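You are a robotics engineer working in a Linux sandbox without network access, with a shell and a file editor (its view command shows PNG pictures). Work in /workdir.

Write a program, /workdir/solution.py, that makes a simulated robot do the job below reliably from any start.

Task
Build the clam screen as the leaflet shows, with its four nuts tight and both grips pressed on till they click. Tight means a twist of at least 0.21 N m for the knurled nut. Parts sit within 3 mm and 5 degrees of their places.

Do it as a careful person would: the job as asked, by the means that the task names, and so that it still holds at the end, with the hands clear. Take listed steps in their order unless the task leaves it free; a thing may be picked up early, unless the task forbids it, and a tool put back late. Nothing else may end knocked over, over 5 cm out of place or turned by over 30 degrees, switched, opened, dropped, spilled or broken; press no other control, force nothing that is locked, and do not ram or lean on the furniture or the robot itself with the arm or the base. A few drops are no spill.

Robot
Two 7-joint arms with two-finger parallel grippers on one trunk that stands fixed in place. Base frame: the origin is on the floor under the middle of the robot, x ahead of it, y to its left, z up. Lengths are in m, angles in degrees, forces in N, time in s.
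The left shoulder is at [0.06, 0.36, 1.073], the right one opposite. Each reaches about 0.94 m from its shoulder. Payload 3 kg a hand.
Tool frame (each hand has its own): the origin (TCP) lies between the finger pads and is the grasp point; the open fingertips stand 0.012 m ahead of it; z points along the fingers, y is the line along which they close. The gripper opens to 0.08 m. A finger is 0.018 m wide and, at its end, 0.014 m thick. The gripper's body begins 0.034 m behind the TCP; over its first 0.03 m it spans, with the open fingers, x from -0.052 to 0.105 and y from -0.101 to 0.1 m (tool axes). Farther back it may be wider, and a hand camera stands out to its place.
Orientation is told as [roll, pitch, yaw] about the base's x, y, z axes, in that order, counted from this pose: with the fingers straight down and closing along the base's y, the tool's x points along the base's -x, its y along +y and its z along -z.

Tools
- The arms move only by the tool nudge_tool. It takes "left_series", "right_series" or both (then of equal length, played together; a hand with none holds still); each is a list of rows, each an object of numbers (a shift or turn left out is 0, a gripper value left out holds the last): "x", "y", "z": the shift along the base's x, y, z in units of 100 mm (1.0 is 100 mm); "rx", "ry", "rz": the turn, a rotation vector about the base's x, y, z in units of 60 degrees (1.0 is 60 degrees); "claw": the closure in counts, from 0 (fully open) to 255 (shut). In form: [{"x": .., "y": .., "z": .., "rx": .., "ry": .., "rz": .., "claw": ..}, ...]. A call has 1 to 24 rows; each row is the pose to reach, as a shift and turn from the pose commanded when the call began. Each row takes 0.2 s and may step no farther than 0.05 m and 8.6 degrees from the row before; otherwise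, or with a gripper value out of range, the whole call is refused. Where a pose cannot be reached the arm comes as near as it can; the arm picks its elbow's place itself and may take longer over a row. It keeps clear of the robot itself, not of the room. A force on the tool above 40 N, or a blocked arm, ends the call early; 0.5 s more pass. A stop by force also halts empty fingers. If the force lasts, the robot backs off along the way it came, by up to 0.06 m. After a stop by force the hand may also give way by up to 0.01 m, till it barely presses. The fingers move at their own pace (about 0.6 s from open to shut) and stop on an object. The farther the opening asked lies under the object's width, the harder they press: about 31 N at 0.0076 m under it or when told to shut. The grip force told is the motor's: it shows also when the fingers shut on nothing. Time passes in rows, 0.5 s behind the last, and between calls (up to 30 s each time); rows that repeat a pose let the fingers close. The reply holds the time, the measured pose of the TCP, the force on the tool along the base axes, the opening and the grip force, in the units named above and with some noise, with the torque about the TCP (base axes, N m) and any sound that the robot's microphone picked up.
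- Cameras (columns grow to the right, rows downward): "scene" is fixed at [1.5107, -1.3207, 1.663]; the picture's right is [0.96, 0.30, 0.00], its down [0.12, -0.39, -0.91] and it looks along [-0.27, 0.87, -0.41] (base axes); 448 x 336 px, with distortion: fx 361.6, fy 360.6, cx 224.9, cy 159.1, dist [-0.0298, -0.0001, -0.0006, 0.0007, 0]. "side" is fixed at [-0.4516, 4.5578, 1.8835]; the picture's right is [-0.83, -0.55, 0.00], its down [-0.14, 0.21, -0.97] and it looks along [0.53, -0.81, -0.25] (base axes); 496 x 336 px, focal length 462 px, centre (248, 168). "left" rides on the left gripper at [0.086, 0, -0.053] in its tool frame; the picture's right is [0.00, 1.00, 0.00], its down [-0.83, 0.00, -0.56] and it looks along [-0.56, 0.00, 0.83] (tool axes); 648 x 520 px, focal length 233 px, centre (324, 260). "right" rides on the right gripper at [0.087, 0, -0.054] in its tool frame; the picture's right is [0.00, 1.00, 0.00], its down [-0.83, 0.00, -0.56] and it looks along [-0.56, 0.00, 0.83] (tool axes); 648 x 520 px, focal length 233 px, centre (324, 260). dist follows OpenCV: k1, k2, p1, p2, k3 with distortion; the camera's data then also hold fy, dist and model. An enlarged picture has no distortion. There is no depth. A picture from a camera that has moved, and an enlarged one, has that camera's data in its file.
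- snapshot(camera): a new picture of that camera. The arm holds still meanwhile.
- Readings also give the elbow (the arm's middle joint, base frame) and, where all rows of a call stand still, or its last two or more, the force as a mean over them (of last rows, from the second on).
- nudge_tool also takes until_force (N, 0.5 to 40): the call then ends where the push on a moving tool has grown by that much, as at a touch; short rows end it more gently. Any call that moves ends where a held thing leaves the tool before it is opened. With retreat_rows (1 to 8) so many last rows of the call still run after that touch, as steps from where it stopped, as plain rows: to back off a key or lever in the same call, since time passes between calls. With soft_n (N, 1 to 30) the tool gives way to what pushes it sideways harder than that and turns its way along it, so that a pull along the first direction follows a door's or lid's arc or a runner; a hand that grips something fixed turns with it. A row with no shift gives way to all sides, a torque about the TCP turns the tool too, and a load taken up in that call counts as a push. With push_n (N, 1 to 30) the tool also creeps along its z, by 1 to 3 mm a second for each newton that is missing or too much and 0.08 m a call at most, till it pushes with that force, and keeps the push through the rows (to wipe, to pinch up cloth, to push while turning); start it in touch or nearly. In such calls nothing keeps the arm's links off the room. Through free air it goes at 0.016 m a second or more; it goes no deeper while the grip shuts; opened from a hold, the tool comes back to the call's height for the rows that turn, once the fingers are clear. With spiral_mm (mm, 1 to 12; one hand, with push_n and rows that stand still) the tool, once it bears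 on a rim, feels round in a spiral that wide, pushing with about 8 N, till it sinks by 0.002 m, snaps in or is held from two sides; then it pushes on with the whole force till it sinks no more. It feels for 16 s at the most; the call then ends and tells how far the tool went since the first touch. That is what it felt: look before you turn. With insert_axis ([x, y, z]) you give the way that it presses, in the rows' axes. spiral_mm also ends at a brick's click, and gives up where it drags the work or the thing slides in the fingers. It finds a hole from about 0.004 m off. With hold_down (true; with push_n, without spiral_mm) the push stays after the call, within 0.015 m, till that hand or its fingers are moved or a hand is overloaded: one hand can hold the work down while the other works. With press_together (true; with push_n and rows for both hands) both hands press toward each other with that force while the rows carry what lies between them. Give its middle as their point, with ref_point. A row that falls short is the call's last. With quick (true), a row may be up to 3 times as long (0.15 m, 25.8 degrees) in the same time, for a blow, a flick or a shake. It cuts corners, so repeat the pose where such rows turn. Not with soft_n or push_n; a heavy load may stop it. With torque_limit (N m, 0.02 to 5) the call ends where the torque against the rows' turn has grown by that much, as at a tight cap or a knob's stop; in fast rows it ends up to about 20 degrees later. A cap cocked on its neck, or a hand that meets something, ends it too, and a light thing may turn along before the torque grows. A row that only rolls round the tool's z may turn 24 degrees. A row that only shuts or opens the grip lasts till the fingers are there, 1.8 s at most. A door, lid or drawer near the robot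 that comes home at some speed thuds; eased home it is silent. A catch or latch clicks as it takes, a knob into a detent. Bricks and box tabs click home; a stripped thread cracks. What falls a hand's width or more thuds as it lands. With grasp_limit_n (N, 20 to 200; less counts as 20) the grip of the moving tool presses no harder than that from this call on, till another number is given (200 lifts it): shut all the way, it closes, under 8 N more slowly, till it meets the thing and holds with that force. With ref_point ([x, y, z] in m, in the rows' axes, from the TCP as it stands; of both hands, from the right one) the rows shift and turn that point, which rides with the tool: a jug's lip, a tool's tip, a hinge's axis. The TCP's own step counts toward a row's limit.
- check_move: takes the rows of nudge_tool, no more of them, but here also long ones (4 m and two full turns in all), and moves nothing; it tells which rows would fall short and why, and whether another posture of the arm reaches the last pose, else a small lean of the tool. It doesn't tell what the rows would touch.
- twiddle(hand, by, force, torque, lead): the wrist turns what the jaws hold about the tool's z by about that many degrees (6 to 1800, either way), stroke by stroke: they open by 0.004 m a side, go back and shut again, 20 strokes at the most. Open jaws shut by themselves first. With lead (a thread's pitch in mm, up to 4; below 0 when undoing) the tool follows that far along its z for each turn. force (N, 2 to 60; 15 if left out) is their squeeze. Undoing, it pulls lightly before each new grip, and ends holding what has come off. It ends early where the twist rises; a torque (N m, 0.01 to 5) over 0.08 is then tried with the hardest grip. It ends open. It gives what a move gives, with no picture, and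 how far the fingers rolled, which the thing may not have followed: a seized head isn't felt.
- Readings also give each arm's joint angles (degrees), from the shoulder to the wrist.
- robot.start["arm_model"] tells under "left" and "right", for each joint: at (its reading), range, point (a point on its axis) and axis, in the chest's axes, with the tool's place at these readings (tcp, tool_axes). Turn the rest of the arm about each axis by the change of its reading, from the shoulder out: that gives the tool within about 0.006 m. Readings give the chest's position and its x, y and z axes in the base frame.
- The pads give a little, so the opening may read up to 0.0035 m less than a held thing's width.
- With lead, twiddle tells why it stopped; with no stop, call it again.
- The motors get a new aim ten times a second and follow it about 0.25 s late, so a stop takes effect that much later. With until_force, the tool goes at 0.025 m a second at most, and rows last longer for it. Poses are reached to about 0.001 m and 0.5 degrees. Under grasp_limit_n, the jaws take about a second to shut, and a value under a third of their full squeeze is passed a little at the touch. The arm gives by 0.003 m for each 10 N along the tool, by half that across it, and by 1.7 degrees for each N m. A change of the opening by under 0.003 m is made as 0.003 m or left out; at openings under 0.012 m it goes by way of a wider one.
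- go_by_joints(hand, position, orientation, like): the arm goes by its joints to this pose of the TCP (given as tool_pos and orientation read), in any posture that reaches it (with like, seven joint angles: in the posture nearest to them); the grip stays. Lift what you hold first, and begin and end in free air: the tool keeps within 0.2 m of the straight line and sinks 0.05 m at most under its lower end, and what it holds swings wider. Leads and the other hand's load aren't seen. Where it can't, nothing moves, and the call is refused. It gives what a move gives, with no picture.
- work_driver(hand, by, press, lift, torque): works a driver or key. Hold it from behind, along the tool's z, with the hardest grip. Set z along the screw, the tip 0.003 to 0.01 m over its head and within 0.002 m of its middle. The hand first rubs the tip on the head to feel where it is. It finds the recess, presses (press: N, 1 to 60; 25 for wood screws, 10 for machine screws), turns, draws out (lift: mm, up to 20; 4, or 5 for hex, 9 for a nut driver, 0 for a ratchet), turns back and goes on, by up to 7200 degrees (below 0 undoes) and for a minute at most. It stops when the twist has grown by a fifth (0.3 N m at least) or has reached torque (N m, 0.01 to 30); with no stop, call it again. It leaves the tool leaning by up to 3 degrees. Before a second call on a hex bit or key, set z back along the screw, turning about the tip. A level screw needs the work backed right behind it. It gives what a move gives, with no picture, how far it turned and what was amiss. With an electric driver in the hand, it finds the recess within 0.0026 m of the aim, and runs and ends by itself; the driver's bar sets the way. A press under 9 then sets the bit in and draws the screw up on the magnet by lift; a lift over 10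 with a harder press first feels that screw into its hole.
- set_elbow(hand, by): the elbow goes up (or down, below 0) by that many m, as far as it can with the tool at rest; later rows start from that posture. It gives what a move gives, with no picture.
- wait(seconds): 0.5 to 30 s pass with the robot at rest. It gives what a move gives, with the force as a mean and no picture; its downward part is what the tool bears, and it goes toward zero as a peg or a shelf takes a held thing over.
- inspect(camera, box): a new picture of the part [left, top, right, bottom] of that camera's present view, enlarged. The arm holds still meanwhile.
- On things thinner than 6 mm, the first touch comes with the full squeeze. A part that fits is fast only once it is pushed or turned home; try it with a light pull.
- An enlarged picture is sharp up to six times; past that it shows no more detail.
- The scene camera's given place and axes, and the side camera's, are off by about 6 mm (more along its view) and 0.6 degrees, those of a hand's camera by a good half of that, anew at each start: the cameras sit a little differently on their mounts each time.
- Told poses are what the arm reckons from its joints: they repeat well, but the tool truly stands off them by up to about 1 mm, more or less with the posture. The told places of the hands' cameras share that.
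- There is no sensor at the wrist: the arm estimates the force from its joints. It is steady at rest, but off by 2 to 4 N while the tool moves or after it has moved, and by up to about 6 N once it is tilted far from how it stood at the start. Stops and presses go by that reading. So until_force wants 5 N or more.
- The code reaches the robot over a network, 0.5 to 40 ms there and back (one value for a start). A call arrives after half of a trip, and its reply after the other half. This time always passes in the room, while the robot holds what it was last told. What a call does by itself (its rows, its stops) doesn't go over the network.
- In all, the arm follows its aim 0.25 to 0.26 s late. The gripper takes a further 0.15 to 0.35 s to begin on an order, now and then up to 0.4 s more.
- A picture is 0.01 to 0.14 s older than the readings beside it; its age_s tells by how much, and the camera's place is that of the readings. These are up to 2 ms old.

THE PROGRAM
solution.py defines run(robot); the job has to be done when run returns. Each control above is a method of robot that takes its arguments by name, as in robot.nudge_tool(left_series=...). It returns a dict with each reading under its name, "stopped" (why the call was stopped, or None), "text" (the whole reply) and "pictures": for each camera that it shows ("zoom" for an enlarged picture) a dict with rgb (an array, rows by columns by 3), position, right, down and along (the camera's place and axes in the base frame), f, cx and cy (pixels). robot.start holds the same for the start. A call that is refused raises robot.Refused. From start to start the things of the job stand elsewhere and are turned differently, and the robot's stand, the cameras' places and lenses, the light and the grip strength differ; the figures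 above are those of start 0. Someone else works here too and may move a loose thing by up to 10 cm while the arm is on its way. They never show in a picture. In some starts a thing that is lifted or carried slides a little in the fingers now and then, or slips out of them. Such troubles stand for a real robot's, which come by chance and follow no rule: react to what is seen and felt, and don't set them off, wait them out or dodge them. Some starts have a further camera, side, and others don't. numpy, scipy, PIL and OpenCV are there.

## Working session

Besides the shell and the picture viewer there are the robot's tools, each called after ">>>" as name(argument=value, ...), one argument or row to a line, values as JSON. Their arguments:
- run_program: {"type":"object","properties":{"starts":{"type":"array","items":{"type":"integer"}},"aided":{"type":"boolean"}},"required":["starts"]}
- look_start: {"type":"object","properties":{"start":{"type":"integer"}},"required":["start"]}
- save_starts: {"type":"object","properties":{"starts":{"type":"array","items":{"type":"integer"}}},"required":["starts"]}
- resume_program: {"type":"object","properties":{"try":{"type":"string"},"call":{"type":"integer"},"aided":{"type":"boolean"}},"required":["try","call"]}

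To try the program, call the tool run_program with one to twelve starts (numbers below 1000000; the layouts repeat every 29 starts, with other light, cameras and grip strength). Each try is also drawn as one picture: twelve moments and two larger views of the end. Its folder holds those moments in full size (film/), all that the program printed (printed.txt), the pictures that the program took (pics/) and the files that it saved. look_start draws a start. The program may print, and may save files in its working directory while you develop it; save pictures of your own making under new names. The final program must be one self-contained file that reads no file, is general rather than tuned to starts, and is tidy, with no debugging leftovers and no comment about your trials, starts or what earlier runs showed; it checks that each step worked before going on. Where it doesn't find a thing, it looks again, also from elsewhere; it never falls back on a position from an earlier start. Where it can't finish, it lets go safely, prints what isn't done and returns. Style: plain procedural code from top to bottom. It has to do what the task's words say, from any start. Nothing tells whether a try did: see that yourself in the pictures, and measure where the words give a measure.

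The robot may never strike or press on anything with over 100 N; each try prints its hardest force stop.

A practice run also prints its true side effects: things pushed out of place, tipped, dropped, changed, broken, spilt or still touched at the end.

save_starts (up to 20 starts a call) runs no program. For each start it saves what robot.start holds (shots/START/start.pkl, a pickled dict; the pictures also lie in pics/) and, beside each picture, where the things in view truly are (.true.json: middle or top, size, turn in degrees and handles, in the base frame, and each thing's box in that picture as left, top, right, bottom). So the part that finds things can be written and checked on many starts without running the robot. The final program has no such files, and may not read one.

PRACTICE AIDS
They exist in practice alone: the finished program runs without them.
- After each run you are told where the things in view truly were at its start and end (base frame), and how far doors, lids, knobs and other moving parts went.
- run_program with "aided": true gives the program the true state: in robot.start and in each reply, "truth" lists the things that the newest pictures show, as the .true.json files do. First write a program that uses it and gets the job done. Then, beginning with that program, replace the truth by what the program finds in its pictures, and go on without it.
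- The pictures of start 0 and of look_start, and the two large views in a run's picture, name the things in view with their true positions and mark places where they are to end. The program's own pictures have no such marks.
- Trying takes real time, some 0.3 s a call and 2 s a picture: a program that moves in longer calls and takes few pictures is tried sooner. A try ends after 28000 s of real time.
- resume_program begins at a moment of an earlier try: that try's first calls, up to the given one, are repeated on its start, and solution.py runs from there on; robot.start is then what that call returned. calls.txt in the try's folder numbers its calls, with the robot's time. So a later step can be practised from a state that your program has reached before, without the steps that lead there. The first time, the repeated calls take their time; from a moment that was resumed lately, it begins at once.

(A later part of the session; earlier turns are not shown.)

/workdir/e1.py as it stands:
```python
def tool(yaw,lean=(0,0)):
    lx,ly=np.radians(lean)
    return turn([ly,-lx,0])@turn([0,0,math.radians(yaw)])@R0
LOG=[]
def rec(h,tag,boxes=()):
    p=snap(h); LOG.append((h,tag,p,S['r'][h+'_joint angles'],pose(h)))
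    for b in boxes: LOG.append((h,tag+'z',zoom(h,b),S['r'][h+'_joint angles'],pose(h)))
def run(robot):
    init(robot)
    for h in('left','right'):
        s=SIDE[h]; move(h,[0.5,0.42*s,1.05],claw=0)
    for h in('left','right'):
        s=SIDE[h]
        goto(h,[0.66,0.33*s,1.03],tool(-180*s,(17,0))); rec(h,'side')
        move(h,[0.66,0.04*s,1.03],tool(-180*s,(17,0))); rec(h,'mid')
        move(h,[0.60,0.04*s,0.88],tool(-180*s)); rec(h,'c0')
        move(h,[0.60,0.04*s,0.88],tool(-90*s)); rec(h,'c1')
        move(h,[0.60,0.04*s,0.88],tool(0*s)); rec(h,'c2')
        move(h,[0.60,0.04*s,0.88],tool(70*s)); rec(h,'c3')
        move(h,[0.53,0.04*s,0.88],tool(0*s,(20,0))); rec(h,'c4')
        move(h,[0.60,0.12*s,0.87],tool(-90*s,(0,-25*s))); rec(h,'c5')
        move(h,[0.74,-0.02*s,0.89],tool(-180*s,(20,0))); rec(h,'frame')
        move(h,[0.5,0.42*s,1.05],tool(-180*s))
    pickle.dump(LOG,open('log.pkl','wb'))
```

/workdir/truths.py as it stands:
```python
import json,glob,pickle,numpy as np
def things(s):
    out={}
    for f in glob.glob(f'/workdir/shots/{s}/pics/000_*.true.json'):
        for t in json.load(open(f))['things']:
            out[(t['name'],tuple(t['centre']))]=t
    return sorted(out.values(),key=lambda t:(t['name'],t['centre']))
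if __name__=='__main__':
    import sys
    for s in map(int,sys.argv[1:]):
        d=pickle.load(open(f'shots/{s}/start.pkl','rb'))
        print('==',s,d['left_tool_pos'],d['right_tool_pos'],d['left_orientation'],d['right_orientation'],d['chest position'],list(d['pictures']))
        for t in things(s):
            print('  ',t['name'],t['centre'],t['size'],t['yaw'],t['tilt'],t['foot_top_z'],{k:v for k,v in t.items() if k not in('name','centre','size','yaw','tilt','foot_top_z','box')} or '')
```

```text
truly, at the start (base frame, m): screen frame middle [0.805, -0.002, 0.749], turned 90.0 degrees; notched strip middle [0.796, 0.207, 0.737], turned 10.0 degrees; clamp strip middle [0.738, 0.286, 0.736], turned -1.0 degrees; notched strip middle [0.739, 0.34, 0.74], turned -1.0 degrees; clamp strip middle [0.739, 0.454, 0.731], turned 158.0 degrees; screen bar middle [0.643, -0.365, 0.738], turned 5.0 degrees; screen bar middle [0.686, -0.361, 0.738], turned 5.0 degrees; screen bar middle [0.729, -0.358, 0.738], turned 5.0 degrees; screen bar middle [0.772, -0.354, 0.738], turned 5.0 degrees; screen bar middle [0.815, -0.35, 0.738], turned 5.0 degrees; screen bar middle [0.858, -0.346, 0.738], turned 5.0 degrees; screen bar middle [0.902, -0.343, 0.738], turned -175.0 degrees; hand grip middle [0.548, 0.201, 0.732], turned -117.0 degrees; hand grip middle [0.585, 0.064, 0.732], turned 29.0 degrees; knurled nut middle [0.613, 0.125, 0.729], turned 77.0 degrees; knurled nut middle [0.636, -0.026, 0.729], turned -98.0 degrees
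truly, at the end (base frame, m): screen frame middle [0.805, -0.002, 0.749], turned 90.0 degrees; notched strip middle [0.796, 0.207, 0.737], turned 10.0 degrees; clamp strip middle [0.738, 0.286, 0.736], turned -1.0 degrees; notched strip middle [0.739, 0.34, 0.74], turned -1.0 degrees; clamp strip middle [0.739, 0.454, 0.731], turned 158.0 degrees; screen bar middle [0.643, -0.365, 0.738], turned 5.0 degrees; screen bar middle [0.686, -0.361, 0.738], turned 5.0 degrees; screen bar middle [0.729, -0.358, 0.738], turned 5.0 degrees; screen bar middle [0.772, -0.354, 0.738], turned 5.0 degrees; screen bar middle [0.815, -0.35, 0.738], turned 5.0 degrees; screen bar middle [0.858, -0.346, 0.738], turned 5.0 degrees; screen bar middle [0.902, -0.343, 0.738], turned -175.0 degrees; hand grip middle [0.548, 0.201, 0.732], turned -117.0 degrees; hand grip middle [0.585, 0.064, 0.732], turned 29.0 degrees; knurled nut middle [0.613, 0.125, 0.729], turned 77.0 degrees; knurled nut middle [0.636, -0.026, 0.729], turned -98.0 degrees
, 0.0405, 0.8803] [0.2, 0.1, 69.6] F [-0.2, -0.7, 0.8] T [-0.18, 0.01, -0.12] w 0.08 0.1 q [60.1, 32.1, -31.6, 108.9, 23.1, 45.6, 85.4] None 
mv 24.6 left [0.5294, 0.0391, 0.8799] [-0.2, -20.2, 0.1] F [0.2, -1.5, -0.2] T [0.05, -0.07, -0.3] w 0.08 0.0 q [68.3, 19.9, -32.5, 134.5, -8.5, 12.5, 46.9] None 
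mv 27.7 left [0.6008, 0.1208, 0.8696] [0.2, -24.8, -90.1] F [-0.1, -1.0, -1.1] T [0.13, 0.1, -0.07] w 0.08 0.0 q [-27.8, 33.0, 47.9, 124.8, 0.3, 25.3, -76.6] None 
mv 31.1 left [0.7399, -0.02, 0.8903] [0.0, 20.1, 179.9] F [-0.8, -1.5, 0.0] T [-0.03, 0.15, 0.1] w 0.08 0.0 q [7.2, 50.7, 31.2, 80.6, -49.0, 44.1, -122.1] None 
mv 34.7 left [0.4996, 0.4192, 1.0507] [-0.2, -0.1, -179.7] F [-0.5, -1.3, -0.7] T [-0.11, -0.16, -0.16] w 0.08 0.0 q [-44.7, -20.3, 35.4, 139.4, 13.4, 58.1, -197.9] None 
ik [[   3.    4.   -0.  125.   -2.   34. -176.]] [33.1]
goj 39.4 right [0.6605, -0.3298, 1.0296] [0.0, 17.0, -179.9] F [0.7, 0.9, 0.0] T [-0.17, 0.1, -0.23] w 0.08 0.1 q [8.6, 4.6, -5.6, 124.7, -0.8, 33.7, -176.4] None 
mv 41.8 right [0.6595, -0.0402, 1.0305] [0.1, 17.0, 180.0] F [0.2, 0.6, -1.2] T [0.08, 0.06, -0.2] w 0.08 0.1 q [20.8, 18.1, 9.4, 105.0, -16.4, 43.4, -140.0] None 
mv 43.5 right [0.5999, -0.04, 0.8803] [-0.2, 0.0, 180.0] F [0.5, 0.3, -0.5] T [-0.14, 0.03, -0.26] w 0.08 0.0 q [17.9, 28.3, 13.5, 109.9, -9.1, 42.7, -143.4] None 
mv 46.7 right [0.5999, -0.0397, 0.8795] [0.2, 0.0, 89.9] F [1.3, 1.0, 0.7] T [-0.01, 0.3, -0.13] w 0.08 0.0 q [33.2, 27.8, -2.7, 109.7, 2.0, 42.7, -60.5] None 
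mv 49.9 right [0.6002, -0.0405, 0.88] [0.1, -0.2, -0.1] F [0.0, 0.5, 0.0] T [-0.02, 0.33, -0.06] w 0.08 0.1 q [48.1, 29.0, -18.5, 109.8, 13.0, 43.0, 22.3] None 
mv 52.5 right [0.5999, -0.0401, 0.8796] [-0.2, 0.4, -69.8] F [-0.5, 1.4, -1.3] T [-0.11, 0.16, -0.11] w 0.08 0.1 q [59.4, 31.9, -30.9, 109.0, 23.0, 45.3, 85.6] None 
mv 55.2 right [0.5298, -0.0396, 0.8807] [0.2, -20.0, -0.2] F [2.5, 1.0, -1.9] T [-0.08, 0.27, -0.31] w 0.08 0.0 q [67.5, 19.6, -31.9, 134.5, -9.1, 12.9, 47.3] None 
mv 58.4 right [0.6004, -0.1205, 0.8698] [-0.2, -25.3, 90.1] F [-0.6, 0.6, -0.2] T [-0.1, 0.26, -0.13] w 0.08 0.1 q [-28.6, 33.5, 48.7, 124.9, 0.0, 25.1, -76.5] None 
mv 61.8 right [0.7397, 0.0204, 0.8898] [0.2, 20.1, 179.8] F [0.4, 1.3, -1.1] T [-0.29, 0.2, -0.27] w 0.08 0.2 q [7.2, 50.9, 31.4, 80.3, -49.3, 44.4, -121.6] None 
mv 65.4 right [0.4995, -0.4203, 1.0501] [-0.1, 0.2, -179.7] F [-2.4, 3.1, -0.4] T [-0.26, -0.2, -0.09] w 0.08 0.0 q [-47.0, -20.8, 37.4, 139.5, 14.8, 58.0, -199.8] None

start 6: the program ran to its end; ended at 65 s after 40 calls; force stops 0; side effects: none; picture: runs/007_start6/film.png
truly, at the start (base frame, m): screen frame middle [0.779, 0.083, 0.749], turned -87.0 degrees; notched strip middle [0.739, 0.298, 0.74], turned 10.0 degrees; clamp strip middle [0.73, 0.351, 0.736], turned 10.0 degrees; notched strip middle [0.72, 0.405, 0.74], turned 10.0 degrees; clamp strip middle [0.711, 0.458, 0.736], turned 10.0 degrees; screen bar middle [0.578, -0.286, 0.738], turned -5.0 degrees; screen bar middle [0.621, -0.29, 0.738], turned -5.0 degrees; screen bar middle [0.664, -0.294, 0.738], turned -5.0 degrees; screen bar middle [0.707, -0.298, 0.738], turned -5.0 degrees; screen bar middle [0.75, -0.302, 0.738], turned -5.0 degrees; screen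 bar middle [0.792, -0.306, 0.738], turned -5.0 degrees; screen bar middle [0.837, -0.311, 0.738], turned 175.0 degrees; hand grip middle [0.567, 0.065, 0.732], turned -162.0 degrees; hand grip middle [0.92, -0.234, 0.732], turned -168.0 degrees; knurled nut middle [0.676, -0.109, 0.729], turned 95.0 degrees; knurled nut middle [0.892, -0.126, 0.729], turned 86.0 degrees
truly, at the end (base frame, m): screen frame middle [0.779, 0.083, 0.749], turned -87.0 degrees; notched strip middle [0.739, 0.298, 0.74], turned 10.0 degrees; clamp strip middle [0.73, 0.351, 0.736], turned 10.0 degrees; notched strip middle [0.72, 0.405, 0.74], turned 10.0 degrees; clamp strip middle [0.711, 0.458, 0.736], turned 10.0 degrees; screen bar middle [0.578, -0.286, 0.738], turned -5.0 degrees; screen bar middle [0.621, -0.29, 0.738], turned -5.0 degrees; screen bar middle [0.664, -0.294, 0.738], turned -5.0 degrees; screen bar middle [0.707, -0.298, 0.738], turned -5.0 degrees; screen bar middle [0.75, -0.302, 0.738], turned -5.0 degrees; screen bar middle [0.792, -0.306, 0.738], turned -5.0 degrees; screen bar middle [0.837, -0.311, 0.738], turned 175.0 degrees; hand grip middle [0.567, 0.065, 0.732], turned -162.0 degrees; hand grip middle [0.92, -0.234, 0.732], turned -168.0 degrees; knurled nut middle [0.676, -0.109, 0.729], turned 95.0 degrees; knurled nut middle [0.892, -0.126, 0.729], turned 86.0 degrees
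, 0.0409, 0.8797] [0.2, -0.1, 70.2] F [1.0, 1.6, -0.1] T [-0.05, 0.04, -0.07] w 0.08 0.1 q [66.7, 34.8, -39.1, 108.5, 29.4, 47.3, 82.2] None 
mv 24.4 left [0.5298, 0.0398, 0.8798] [0.3, -20.0, -0.4] F [0.1, 1.6, -0.4] T [0.01, -0.08, 0.02] w 0.08 0.1 q [75.2, 21.7, -38.3, 134.4, 1.0, 13.0, 39.5] None 
mv 27.5 left [0.6006, 0.1199, 0.8702] [-0.4, -24.9, -89.9] F [0.3, 0.8, -0.8] T [0.09, -0.02, 0.03] w 0.08 0.1 q [-18.4, 28.6, 39.3, 124.1, 14.0, 26.9, -85.9] None 
mv 30.9 left [0.7397, -0.0209, 0.8906] [0.1, 20.0, -179.8] F [0.0, 1.0, -0.3] T [0.06, -0.02, -0.12] w 0.08 0.0 q [12.8, 48.4, 23.2, 81.2, -41.1, 41.2, -125.1] None 
mv 34.4 left [0.5001, 0.4206, 1.0495] [0.3, 0.1, 179.9] F [0.5, 0.4, 0.4] T [0.01, 0.06, -0.03] w 0.08 0.1 q [-31.1, -17.7, 22.3, 139.7, 8.2, 56.9, -194.4] None 
ik [[   3.    4.   -0.  125.   -2.   34. -176.]] [33.1]
goj 39.1 right [0.6604, -0.3296, 1.0299] [0.0, 17.1, -180.0] F [-1.0, -0.9, -1.4] T [-0.02, -0.07, 0.03] w 0.08 0.1 q [9.8, 4.5, -6.8, 124.9, -0.7, 33.6, -176.4] None 
mv 41.6 right [0.6598, -0.0406, 1.0299] [0.0, 17.1, 180.0] F [-1.0, -0.7, -0.4] T [0.02, -0.16, 0.09] w 0.08 0.1 q [26.1, 17.9, 3.6, 105.3, -13.9, 42.7, -141.5] None 
mv 43.4 right [0.6, -0.0403, 0.8803] [0.1, -0.1, 179.9] F [0.0, -0.5, 0.3] T [0.02, 0.1, -0.08] w 0.08 0.1 q [24.9, 27.8, 6.0, 109.8, -4.2, 42.8, -146.6] None 
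mv 46.5 right [0.5997, -0.0392, 0.8803] [-0.1, -0.1, 90.2] F [0.3, -1.5, 1.7] T [0.11, 0.07, 0.02] w 0.08 0.0 q [39.6, 27.9, -9.4, 110.0, 6.6, 42.4, -63.8] None 
mv 49.7 right [0.5998, -0.0403, 0.8796] [0.0, -0.1, -0.1] F [-0.5, -0.5, -0.3] T [0.03, -0.04, 0.05] w 0.08 0.1 q [53.9, 30.2, -24.7, 109.6, 17.7, 43.9, 19.4] None 
mv 52.2 right [0.6003, -0.04, 0.8803] [0.0, 0.0, -70.0] F [-1.2, 0.2, -0.2] T [-0.07, -0.12, 0.01] w 0.08 0.1 q [65.1, 34.0, -37.2, 108.7, 27.7, 46.5, 83.0] None 
mv 55.0 right [0.5293, -0.0398, 0.8798] [0.0, -19.9, 0.0] F [-0.4, -1.1, 0.3] T [0.07, -0.06, 0.1] w 0.08 0.0 q [74.9, 21.5, -38.0, 134.6, 0.8, 12.8, 39.9] None 
mv 58.1 right [0.6004, -0.1207, 0.8698] [0.1, -24.9, 90.0] F [-2.5, -0.8, -0.8] T [-0.05, -0.05, -0.18] w 0.08 0.1 q [-21.3, 29.7, 42.0, 124.5, 10.5, 26.0, -83.6] None 
mv 61.4 right [0.7401, 0.0209, 0.8902] [0.1, 20.1, 180.0] F [-0.9, -0.3, -0.5] T [-0.03, -0.13, -0.1] w 0.08 0.1 q [11.3, 49.0, 25.4, 80.9, -43.4, 42.0, -124.2] None 
mv 65.0 right [0.4998, -0.4205, 1.05] [-0.3, -0.1, 179.9] F [0.7, -0.4, 0.0] T [-0.1, 0.18, -0.09] w 0.08 0.1 q [-34.4, -18.0, 25.4, 139.5, 9.4, 57.4, -195.2] None

start 7: the program ran to its end; ended at 64 s after 40 calls; force stops 0; side effects: none; picture: runs/007_start7/film.png
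truly, at the start (base frame, m): screen frame middle [0.794, -0.082, 0.749], turned -89.0 degrees; notched strip middle [0.784, 0.09, 0.731], turned -178.0 degrees; clamp strip middle [0.766, 0.182, 0.736], turned 1.0 degrees; notched strip middle [0.765, 0.236, 0.74], turned 1.0 degrees; clamp strip middle [0.726, 0.368, 0.727], turned -37.0 degrees; screen bar middle [0.613, -0.426, 0.738], turned 13.0 degrees; screen bar middle [0.654, -0.416, 0.738], turned 13.0 degrees; screen bar middle [0.696, -0.406, 0.738], turned 13.0 degrees; screen bar middle [0.738, -0.396, 0.738], turned 13.0 degrees; screen bar middle [0.78, -0.386, 0.738], turned 13.0 degrees; screen bar middle [0.822, -0.376, 0.738], turned 13.0 degrees; screen bar middle [0.865, -0.366, 0.738], turned -167.0 degrees; hand grip middle [0.585, 0.038, 0.732], turned -10.0 degrees; hand grip middle [0.573, -0.148, 0.732], turned -17.0 degrees; knurled nut middle [0.577, -0.051, 0.729], turned -70.0 degrees; knurled nut middle [0.597, -0.265, 0.729], turned -54.0 degrees
truly, at the end (base frame, m): screen frame middle [0.794, -0.082, 0.749], turned -89.0 degrees; notched strip middle [0.784, 0.09, 0.731], turned -178.0 degrees; clamp strip middle [0.766, 0.182, 0.736], turned 1.0 degrees; notched strip middle [0.765, 0.236, 0.74], turned 1.0 degrees; clamp strip middle [0.726, 0.368, 0.727], turned -37.0 degrees; screen bar middle [0.613, -0.426, 0.738], turned 13.0 degrees; screen bar middle [0.654, -0.416, 0.738], turned 13.0 degrees; screen bar middle [0.696, -0.406, 0.738], turned 13.0 degrees; screen bar middle [0.738, -0.396, 0.738], turned 13.0 degrees; screen bar middle [0.78, -0.386, 0.738], turned 13.0 degrees; screen bar middle [0.822, -0.376, 0.738], turned 13.0 degrees; screen bar middle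 [0.865, -0.366, 0.738], turned -167.0 degrees; hand grip middle [0.585, 0.038, 0.732], turned -10.0 degrees; hand grip middle [0.573, -0.148, 0.732], turned -17.0 degrees; knurled nut middle [0.577, -0.051, 0.729], turned -70.0 degrees; knurled nut middle [0.597, -0.265, 0.729], turned -54.0 degrees
0.0401, 0.8807] [0.2, 0.2, 70.0] F [-2.6, 0.6, 1.9] T [0.0, -0.31, -0.02] w 0.08 0.2 q [59.4, 31.8, -30.9, 109.0, 22.7, 45.4, 86.0] None 
mv 23.7 left [0.5297, 0.0398, 0.8803] [-0.2, -20.2, -0.1] F [-1.4, 0.6, -0.2] T [0.06, -0.35, 0.02] w 0.08 0.1 q [68.9, 20.0, -33.1, 134.6, -7.4, 12.5, 45.9] None 
mv 26.8 left [0.6005, 0.1204, 0.8696] [0.3, -24.9, -90.1] F [-2.1, -1.4, 1.7] T [-0.06, -0.39, 0.04] w 0.08 0.0 q [-28.2, 33.3, 48.3, 124.9, -0.2, 25.0, -76.3] None 
mv 30.2 left [0.7393, -0.0205, 0.8898] [-0.2, 20.0, -179.9] F [-2.3, -0.3, 1.4] T [-0.04, -0.26, -0.11] w 0.08 0.1 q [7.3, 50.8, 31.4, 80.3, -49.2, 44.6, -121.8] None 
mv 33.7 left [0.5004, 0.42, 1.0504] [0.4, 0.1, -179.9] F [-1.6, -0.5, -1.5] T [0.11, -0.46, -0.01] w 0.08 0.1 q [-45.1, -20.1, 35.5, 139.3, 14.1, 58.1, -198.7] None 
ik [[   3.    4.   -0.  125.   -2.   34. -176.]] [33.1]
goj 38.4 right [0.6603, -0.3304, 1.0302] [0.0, 17.2, -179.8] F [-0.5, 0.6, -1.0] T [0.02, 0.0, 0.12] w 0.08 0.1 q [7.4, 4.4, -4.5, 125.0, -0.9, 33.5, -176.6] None 
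mv 40.7 right [0.6599, -0.0394, 1.0294] [-0.1, 16.7, 179.8] F [-1.1, -0.1, -1.0] T [0.09, -0.16, 0.02] w 0.08 0.1 q [20.8, 18.4, 9.5, 104.7, -16.2, 43.5, -140.0] None 
mv 42.4 right [0.5995, -0.0398, 0.8805] [0.3, 0.3, 179.9] F [0.3, 0.5, -0.3] T [-0.06, 0.3, 0.06] w 0.08 0.0 q [18.3, 28.2, 13.2, 109.9, -9.7, 42.9, -142.7] None 
mv 45.5 right [0.6002, -0.0405, 0.8801] [-0.1, -0.4, 90.0] F [0.0, 1.5, -1.0] T [-0.15, 0.02, 0.09] w 0.08 0.0 q [32.6, 27.6, -2.2, 110.2, 1.9, 42.0, -60.7] None 
mv 48.7 right [0.6002, -0.0404, 0.8801] [0.1, 0.1, 0.1] F [-1.2, 0.4, -0.4] T [0.06, -0.08, -0.05] w 0.08 0.0 q [47.7, 29.0, -18.2, 109.6, 12.9, 43.4, 22.2] None 
mv 51.2 right [0.6001, -0.0391, 0.8795] [-0.2, -0.1, -70.2] F [-0.8, 1.0, -1.0] T [0.1, 0.05, 0.09] w 0.08 0.0 q [59.9, 32.1, -31.3, 108.8, 22.7, 45.5, 86.4] None 
mv 53.9 right [0.529, -0.0402, 0.8803] [-0.1, -19.7, 0.3] F [0.4, 1.4, -2.8] T [0.0, 0.02, 0.13] w 0.08 0.1 q [67.3, 19.6, -31.7, 134.5, -8.8, 13.2, 46.5] None 
mv 57.0 right [0.6006, -0.1208, 0.87] [0.1, -25.1, 90.0] F [0.1, 0.2, 0.3] T [-0.11, -0.05, -0.03] w 0.08 0.0 q [-27.5, 32.8, 47.7, 124.7, 1.7, 25.6, -77.7] None 
mv 60.4 right [0.7401, 0.0205, 0.8895] [-0.3, 19.9, 179.9] F [-0.6, 1.4, -0.9] T [-0.05, 0.0, 0.02] w 0.08 0.0 q [7.5, 50.7, 30.7, 80.4, -48.2, 43.7, -122.4] None 
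mv 63.9 right [0.4999, -0.4197, 1.0508] [0.2, 0.1, -179.8] F [-0.4, 1.9, -1.3] T [-0.23, -0.08, 0.06] w 0.08 0.1 q [-44.2, -20.2, 34.9, 139.5, 13.3, 57.8, -198.4] None

start 8: the program ran to its end; ended at 65 s after 40 calls; force stops 0; side effects: none; picture: runs/007_start8/film.png
truly, at the start (base frame, m): screen frame middle [0.779, 0.0, 0.749], turned -89.0 degrees; notched strip middle [0.738, 0.203, 0.74], turned 7.0 degrees; clamp strip middle [0.772, 0.266, 0.736], turned 3.0 degrees; notched strip middle [0.733, 0.443, 0.728], turned -5.0 degrees; clamp strip middle [0.866, 0.32, 0.736], turned 179.0 degrees; screen bar middle [0.677, -0.318, 0.738], turned 1.0 degrees; screen bar middle [0.72, -0.317, 0.738], turned 1.0 degrees; screen bar middle [0.763, -0.316, 0.738], turned 1.0 degrees; screen bar middle [0.806, -0.315, 0.738], turned 1.0 degrees; screen bar middle [0.849, -0.315, 0.738], turned 1.0 degrees; screen bar middle [0.892, -0.314, 0.738], turned 1.0 degrees; screen bar middle [0.936, -0.313, 0.738], turned -179.0 degrees; hand grip middle [0.536, -0.092, 0.732], turned -39.0 degrees; hand grip middle [0.581, -0.006, 0.732], turned -90.0 degrees; knurled nut middle [0.627, -0.037, 0.729], turned -1.0 degrees; knurled nut middle [0.611, 0.061, 0.729], turned 93.0 degrees
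truly, at the end (base frame, m): screen frame middle [0.779, 0.0, 0.749], turned -89.0 degrees; notched strip middle [0.738, 0.203, 0.74], turned 7.0 degrees; clamp strip middle [0.772, 0.266, 0.736], turned 3.0 degrees; notched strip middle [0.733, 0.443, 0.728], turned -5.0 degrees; clamp strip middle [0.866, 0.32, 0.736], turned 179.0 degrees; screen bar middle [0.677, -0.318, 0.738], turned 1.0 degrees; screen bar middle [0.72, -0.317, 0.738], turned 1.0 degrees; screen bar middle [0.763, -0.316, 0.738], turned 1.0 degrees; screen bar middle [0.806, -0.315, 0.738], turned 1.0 degrees; screen bar middle [0.849, -0.315, 0.738], turned 1.0 degrees; screen bar middle [0.892, -0.314, 0.738], turned 1.0 degrees; screen bar middle [0.936, -0.313, 0.738], turned -179.0 degrees; hand grip middle [0.536, -0.092, 0.732], turned -39.0 degrees; hand grip middle [0.581, -0.006, 0.732], turned -90.0 degrees; knurled nut middle [0.627, -0.037, 0.729], turned -1.0 degrees; knurled nut middle [0.611, 0.061, 0.729], turned 93.0 degrees
.1, 0.0, 70.0] F [-0.5, -3.0, -0.4] T [0.26, -0.25, 0.0] w 0.0799 0.1 q [59.5, 31.9, -30.8, 109.0, 22.5, 45.2, 86.3] None 
mv 24.3 left [0.5293, 0.0405, 0.8799] [0.1, -20.0, -0.2] F [-1.1, -1.7, -1.0] T [0.11, -0.18, 0.18] w 0.0799 0.2 q [69.0, 20.0, -33.2, 134.5, -7.5, 12.9, 45.9] None 
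mv 27.6 left [0.6012, 0.1204, 0.8704] [-0.1, -25.1, -90.0] F [0.9, -1.5, 0.1] T [0.14, 0.0, 0.03] w 0.0799 0.1 q [-27.9, 33.1, 48.1, 124.6, 0.9, 25.7, -77.0] None 
mv 30.9 left [0.7396, -0.0206, 0.8899] [0.0, 20.3, -179.8] F [-0.1, -1.3, 0.6] T [0.16, -0.08, 0.16] w 0.0799 0.0 q [7.5, 50.6, 30.8, 80.7, -49.0, 43.8, -121.5] None 
mv 34.5 left [0.4995, 0.4204, 1.0504] [0.1, 0.1, 179.7] F [-0.8, -0.5, 0.6] T [0.14, -0.2, 0.07] w 0.0799 0.1 q [-44.7, -20.2, 35.2, 139.5, 13.7, 57.9, -198.9] None 
ik [[   3.    4.   -0.  125.   -2.   34. -176.]] [33.1]
goj 39.2 right [0.6599, -0.33, 1.03] [0.3, 17.0, -179.9] F [-0.5, 0.8, 0.1] T [-0.1, 0.07, -0.13] w 0.0799 0.1 q [9.4, 4.5, -6.5, 124.9, -1.2, 33.7, -176.1] None 
mv 41.7 right [0.66, -0.0396, 1.03] [0.0, 17.2, 179.8] F [0.6, -0.7, -0.4] T [0.27, -0.06, -0.21] w 0.0799 0.1 q [25.9, 18.0, 3.9, 105.2, -14.2, 42.6, -141.1] None 
mv 43.4 right [0.6002, -0.04, 0.8802] [-0.3, 0.1, -179.8] F [-0.1, 0.7, 1.0] T [0.02, 0.13, -0.08] w 0.0799 0.2 q [24.3, 27.8, 6.7, 110.0, -4.3, 42.3, -146.8] None 
mv 46.6 right [0.5997, -0.0402, 0.8799] [-0.2, -0.5, 89.9] F [-0.1, -0.2, -0.3] T [0.03, 0.04, 0.08] w 0.0799 0.0 q [39.1, 27.8, -9.0, 110.3, 6.7, 41.9, -63.6] None 
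mv 49.7 right [0.6, -0.0398, 0.8797] [0.1, 0.1, 0.0] F [-0.2, 0.6, 0.8] T [-0.06, 0.14, -0.04] w 0.0799 0.0 q [53.4, 30.2, -24.3, 109.3, 17.5, 44.1, 19.3] None 
mv 52.3 right [0.6003, -0.04, 0.8803] [-0.1, -0.1, -70.0] F [-0.8, -0.3, 0.7] T [0.23, -0.14, 0.12] w 0.0799 0.0 q [64.7, 33.9, -36.8, 108.6, 27.3, 46.6, 83.4] None 
mv 55.0 right [0.5294, -0.0404, 0.8804] [0.2, -20.0, 0.1] F [-1.0, 0.5, -0.2] T [0.05, -0.19, -0.02] w 0.0799 0.1 q [74.1, 21.1, -37.4, 134.8, 0.2, 12.5, 40.0] None 
mv 58.2 right [0.6005, -0.1202, 0.8695] [-0.2, -24.9, 90.1] F [-0.4, 0.0, 0.1] T [-0.05, 0.0, -0.21] w 0.0799 0.2 q [-20.0, 29.2, 40.8, 124.5, 12.1, 25.8, -84.7] None 
mv 61.5 right [0.7398, 0.0206, 0.8894] [0.2, 20.1, -179.9] F [0.4, 0.1, -1.8] T [-0.05, 0.04, -0.12] w 0.0799 0.1 q [12.1, 48.8, 24.2, 80.9, -42.4, 41.7, -124.6] None 
mv 65.1 right [0.5003, -0.4209, 1.0503] [-0.2, 0.0, 179.8] F [-0.5, -0.7, 0.5] T [0.02, -0.05, -0.07] w 0.0799 0.1 q [-32.2, -17.8, 23.3, 139.5, 8.5, 57.2, -194.4] None

start 9: the program ran to its end; ended at 65 s after 40 calls; force stops 0; side effects: none; picture: runs/007_start9/film.png
truly, at the start (base frame, m): screen frame middle [0.797, -0.084, 0.749], turned -98.0 degrees; notched strip middle [0.753, 0.174, 0.74], turned 0.0 degrees; clamp strip middle [0.855, 0.222, 0.736], turned 2.0 degrees; notched strip middle [0.813, 0.275, 0.737], turned 0.0 degrees; clamp strip middle [0.673, 0.399, 0.727], turned -33.0 degrees; screen bar middle [0.646, -0.371, 0.738], turned -5.0 degrees; screen bar middle [0.689, -0.375, 0.738], turned -5.0 degrees; screen bar middle [0.732, -0.379, 0.738], turned -5.0 degrees; screen bar middle [0.774, -0.383, 0.738], turned -5.0 degrees; screen bar middle [0.817, -0.387, 0.738], turned -5.0 degrees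; screen bar middle [0.86, -0.391, 0.738], turned -5.0 degrees; screen bar middle [0.904, -0.395, 0.738], turned 175.0 degrees; hand grip middle [0.59, 0.082, 0.732], turned 108.0 degrees; hand grip middle [0.546, -0.217, 0.732], turned -141.0 degrees; knurled nut middle [0.568, -0.086, 0.729], turned -126.0 degrees; knurled nut middle [0.634, -0.088, 0.729], turned -92.0 degrees
truly, at the end (base frame, m): screen frame middle [0.797, -0.084, 0.749], turned -98.0 degrees; notched strip middle [0.753, 0.174, 0.74], turned 0.0 degrees; clamp strip middle [0.855, 0.222, 0.736], turned 2.0 degrees; notched strip middle [0.813, 0.275, 0.737], turned 0.0 degrees; clamp strip middle [0.673, 0.399, 0.727], turned -33.0 degrees; screen bar middle [0.646, -0.371, 0.738], turned -5.0 degrees; screen bar middle [0.689, -0.375, 0.738], turned -5.0 degrees; screen bar middle [0.732, -0.379, 0.738], turned -5.0 degrees; screen bar middle [0.774, -0.383, 0.738], turned -5.0 degrees; screen bar middle [0.817, -0.387, 0.738], turned -5.0 degrees; screen bar middle [0.86, -0.391, 0.738], turned -5.0 degrees; screen bar middle [0.904, -0.395, 0.738], turned 175.0 degrees; hand grip middle [0.59, 0.082, 0.732], turned 108.0 degrees; hand grip middle [0.546, -0.217, 0.732], turned -141.0 degrees; knurled nut middle [0.568, -0.086, 0.729], turned -126.0 degrees; knurled nut middle [0.634, -0.088, 0.729], turned -92.0 degrees
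] [0.1, -24.9, -89.9] F [-1.3, -1.8, 1.9] T [0.24, -0.18, 0.04] w 0.08 0.2 q [-27.9, 33.1, 48.1, 124.8, 0.3, 25.3, -76.3] None head pan, tilt: [1.1, 45.4]
mv 31.5 left [0.7392, -0.0204, 0.8905] [-0.3, 19.8, -179.8] F [-0.4, -1.0, -0.3] T [0.17, -0.05, 0.03] w 0.08 0.0 q [7.3, 50.8, 31.4, 80.2, -48.9, 44.8, -121.9] None head pan, tilt: [1.1, 45.4]
mv 35.0 left [0.5, 0.4203, 1.0496] [0.1, 0.4, 179.8] F [-0.3, -0.3, 0.0] T [-0.08, -0.01, -0.1] w 0.08 0.2 q [-42.8, -19.8, 33.4, 139.8, 13.0, 57.3, -198.2] None head pan, tilt: [1.1, 45.4]
ik [[   3.    4.   -0.  125.   -2.   34. -176.]] [33.1]
goj 39.6 right [0.6605, -0.33, 1.0305] [0.0, 16.9, 179.9] F [0.2, 0.1, 1.4] T [-0.2, 0.05, 0.12] w 0.08 0.1 q [-6.8, 4.5, 9.9, 124.7, -3.0, 34.0, -174.8] None head pan, tilt: [1.1, 45.4]
mv 41.9 right [0.6588, -0.0396, 1.0298] [0.1, 16.9, 179.9] F [0.4, 0.8, 0.0] T [-0.25, 0.0, 0.06] w 0.08 0.0 q [13.2, 18.9, 17.9, 104.8, -20.4, 44.2, -137.4] None head pan, tilt: [1.1, 45.4]
mv 43.6 right [0.6004, -0.04, 0.88] [0.0, 0.5, 180.0] F [0.7, -0.3, 0.5] T [-0.26, 0.13, 0.01] w 0.08 0.2 q [11.4, 29.3, 20.5, 109.9, -14.8, 43.0, -139.7] None head pan, tilt: [1.1, 45.4]
mv 46.8 right [0.6005, -0.0402, 0.8799] [-0.2, -0.3, 90.2] F [-2.5, -0.7, 0.2] T [0.02, -0.08, 0.27] w 0.08 0.0 q [26.5, 27.6, 4.3, 110.2, -2.8, 42.0, -57.9] None head pan, tilt: [1.1, 45.4]
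mv 49.9 right [0.6, -0.0408, 0.8794] [0.0, -0.1, 0.0] F [0.7, 1.3, 0.2] T [-0.33, 0.09, 0.16] w 0.08 0.0 q [40.4, 28.0, -10.3, 110.0, 7.0, 42.4, 26.1] None head pan, tilt: [1.1, 45.4]
mv 52.4 right [0.5997, -0.0391, 0.8805] [0.0, 0.1, -70.1] F [-1.2, -0.3, 0.1] T [-0.06, -0.12, 0.18] w 0.08 0.1 q [52.5, 29.9, -23.2, 109.5, 16.6, 43.9, 90.1] None head pan, tilt: [1.1, 45.4]
mv 55.2 right [0.5296, -0.0397, 0.8798] [0.2, -20.0, 0.1] F [1.8, 0.6, 1.8] T [-0.23, 0.13, -0.03] w 0.08 0.1 q [59.4, 18.5, -24.8, 134.1, -17.7, 13.4, 53.4] None head pan, tilt: [1.1, 45.4]
mv 58.3 right [0.6007, -0.1214, 0.87] [-0.3, -24.9, 90.0] F [-0.8, 1.0, -0.1] T [-0.19, -0.01, 0.06] w 0.08 0.2 q [-32.9, 36.3, 52.4, 124.8, -8.8, 25.3, -70.1] None head pan, tilt: [1.1, 45.4]
mv 61.6 right [0.7393, 0.0207, 0.8896] [0.2, 19.9, 179.8] F [-0.5, 0.5, 1.9] T [-0.22, -0.08, -0.09] w 0.08 0.2 q [4.2, 52.6, 36.1, 79.8, -53.7, 46.6, -120.1] None head pan, tilt: [1.1, 45.4]
mv 65.1 right [0.5003, -0.4199, 1.0504] [-0.4, 0.2, -179.7] F [-0.1, -0.6, 0.9] T [-0.28, 0.15, 0.06] w 0.08 0.0 q [-56.1, -23.6, 45.6, 139.1, 20.0, 59.4, -203.8] None head pan, tilt: [1.1, 45.4]
```

```bash
cd /workdir; ls runs; ls -la runs/*_start4; cut -c1-200 runs/*_start4/printed.txt; df -h . | tail -1
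```

```text
003_start0
004_start2
005_start2
006_start2
007_start0
007_start1
007_start2
007_start3
007_start4
007_start5
007_start6
007_start7
007_start8
007_start9
total 19240
drwxr-xr-x  4 agent agent     4096 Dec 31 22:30 .
drwxr-xr-x 16 agent agent     4096 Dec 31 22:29 ..
-rw-r--r--  1 agent agent      795 Jan  1  1970 calls.txt
drwxr-xr-x  2 agent agent     4096 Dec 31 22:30 film
-rw-r--r--  1 agent agent  1457751 Jan  1  1970 film.png
-rw-r--r--  1 agent agent 18206776 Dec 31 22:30 log.pkl
drwxr-xr-x  2 agent agent     4096 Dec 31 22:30 pics
-rw-r--r--  1 agent agent     3768 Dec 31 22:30 printed.txt
-rw-r--r--  1 agent agent     6161 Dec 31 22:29 solution.py
mv 2.5 left [0.4997, 0.42, 1.05] [-0.1, -0.1, 0.1] F [-0.3, 4.8, -2.4] T [-0.55, -0.11, -0.09] w 0.0801 0.0 q [4.9, -16.8, -12.2, 139.8, -4.1, 56.6, -4.5] None 
mv 4.0 right [0.5004, -0.42, 1.0498] [0.0, 0.0, -0.1] F [-1.3, -0.1, -2.2] T [-0.11, 0.01, -0.37] w 0.0801 0.0 q [-4.4, -16.4, -3.2, 139.7, -1.1, 56.6, -6.8] None 
ik [[   3.    4.   -0.  125.   -2.   34. -176.]] [33.2]
goj 8.8 left [0.66, 0.3298, 1.0296] [-0.1, 17.1, 179.7] F [-1.3, 4.5, -0.2] T [-0.55, -0.12, -0.31] w 0.0801 0.1 q [8.9, 4.5, -6.0, 125.0, -0.9, 33.5, -176.5] None 
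mv 11.3 left [0.6602, 0.0402, 1.0302] [0.0, 16.8, -179.9] F [-2.1, 2.0, -1.4] T [-0.08, -0.25, -0.22] w 0.0801 0.1 q [20.8, 18.3, 9.3, 104.8, -16.3, 43.5, -140.0] None 
mv 13.0 left [0.5997, 0.0401, 0.8801] [0.1, 0.1, -179.8] F [-1.4, 3.1, -0.4] T [-0.4, -0.22, -0.17] w 0.0801 0.0 q [18.0, 28.3, 13.4, 110.0, -9.2, 42.7, -143.3] None 
mv 16.2 left [0.6005, 0.0405, 0.8801] [-0.1, -0.3, -89.8] F [0.3, 1.6, -1.6] T [-0.22, 0.04, -0.14] w 0.0801 0.1 q [33.1, 27.7, -2.6, 109.9, 2.2, 42.4, -60.7] None 
mv 19.4 left [0.5996, 0.0393, 0.8799] [0.0, 0.2, -0.3] F [-1.1, 2.7, -1.4] T [-0.31, -0.06, -0.11] w 0.0801 0.0 q [48.1, 29.1, -18.5, 109.6, 13.1, 43.5, 22.0] None 
mv 21.9 left [0.6, 0.0405, 0.8802] [0.1, 0.2, 70.1] F [-0.2, 3.2, -1.2] T [-0.47, -0.05, -0.15] w 0.0801 0.0 q [59.9, 32.0, -31.4, 109.1, 23.2, 45.4, 85.8] None 
mv 24.7 left [0.5295, 0.0391, 0.8795] [-0.2, -20.1, 0.0] F [-0.8, 2.2, -1.3] T [-0.28, -0.11, -0.32] w 0.0801 0.1 q [67.9, 19.9, -32.2, 134.5, -8.5, 12.6, 46.8] None 
mv 28.0 left [0.6006, 0.1206, 0.8709] [0.4, -24.9, -90.2] F [-2.9, 2.9, -2.1] T [-0.49, -0.34, -0.06] w 0.0801 0.1 q [-28.8, 33.4, 48.9, 124.9, -0.9, 25.2, -75.8] None 
mv 31.4 left [0.74, -0.0201, 0.8892] [0.0, 20.0, -179.7] F [-2.8, 3.0, 0.7] T [-0.39, -0.32, -0.37] w 0.0801 0.0 q [6.8, 51.0, 31.9, 80.3, -49.7, 44.5, -121.5] None 
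mv 34.9 left [0.4996, 0.4203, 1.0506] [-0.1, 0.0, 179.9] F [-0.5, 1.4, -2.5] T [-0.24, -0.16, -0.03] w 0.0801 0.1 q [-45.8, -20.5, 36.2, 139.5, 14.0, 58.1, -198.9] None 
ik [[   3.    4.   -0.  125.   -2.   34. -176.]] [33.1]
goj 39.6 right [0.6596, -0.3297, 1.0304] [0.2, 17.1, -179.9] F [-1.7, -0.1, 0.0] T [0.09, 0.05, -0.14] w 0.0801 0.0 q [5.5, 4.4, -2.5, 125.0, -1.6, 33.6, -175.8] None 
mv 42.0 right [0.6603, -0.0401, 1.0294] [-0.3, 16.8, 179.7] F [1.9, 0.4, 0.2] T [0.2, 0.23, -0.11] w 0.0801 0.1 q [22.5, 18.1, 7.4, 105.1, -15.1, 43.0, -140.7] None 
mv 43.7 right [0.6, -0.0404, 0.8801] [0.0, 0.1, -179.9] F [-0.8, 0.5, -1.5] T [-0.04, -0.13, -0.23] w 0.0801 0.3 q [19.6, 28.1, 11.7, 109.9, -8.1, 42.7, -144.2] None 
mv 46.9 right [0.5998, -0.0398, 0.8803] [0.3, -0.1, 90.1] F [-0.1, 0.9, -0.2] T [0.13, 0.06, -0.24] w 0.0801 0.0 q [32.6, 27.7, -2.1, 109.8, 1.8, 42.7, -60.6] None 
mv 50.1 right [0.5999, -0.0398, 0.8798] [-0.2, -0.1, -0.2] F [0.7, 0.2, 1.3] T [-0.08, 0.09, -0.38] w 0.0801 0.0 q [48.0, 29.1, -18.3, 109.6, 12.6, 43.3, 22.8] None 
mv 52.6 right [0.6003, -0.0397, 0.8801] [0.1, 0.1, -69.8] F [1.1, 2.4, 0.3] T [-0.26, 0.08, -0.2] w 0.0801 0.0 q [59.4, 31.8, -30.9, 109.1, 22.7, 45.0, 85.9] None 
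mv 55.4 right [0.5293, -0.0402, 0.8798] [-0.2, -20.0, 0.1] F [0.3, 0.4, -0.9] T [0.17, 0.06, -0.12] w 0.0801 0.0 q [68.8, 20.0, -33.0, 134.4, -7.8, 13.1, 46.2] None 
mv 58.5 right [0.6008, -0.1207, 0.8704] [-0.1, -24.9, 90.0] F [-1.5, -1.1, 1.1] T [0.01, -0.12, -0.23] w 0.0801 0.1 q [-27.9, 33.0, 48.1, 124.7, 0.5, 25.4, -76.6] None 
mv 61.9 right [0.7401, 0.0203, 0.8902] [0.1, 20.0, 179.9] F [-0.1, -0.3, 0.0] T [0.04, 0.14, -0.1] w 0.0801 0.2 q [7.4, 50.8, 31.1, 80.3, -48.9, 44.3, -121.9] None 
mv 65.5 right [0.4996, -0.4198, 1.0492] [-0.1, 0.3, -179.8] F [0.9, 0.6, 0.0] T [-0.02, 0.18, -0.12] w 0.0801 0.1 q [-42.4, -19.8, 33.1, 139.8, 12.9, 57.3, -198.1] None 
/dev/vda        252G  1.9G   80G   3% /
```

```bash
cd /workdir
cat > quiet.py <<'E'
_LOGF=open('log.txt','w')
def print(*a,**k):
    _LOGF.write(' '.join(str(x) for x in a)+'\n'); _LOGF.flush()
E
cat quiet.py base.py kin.py e1.py > solution.py
```

```text
(no output)
```

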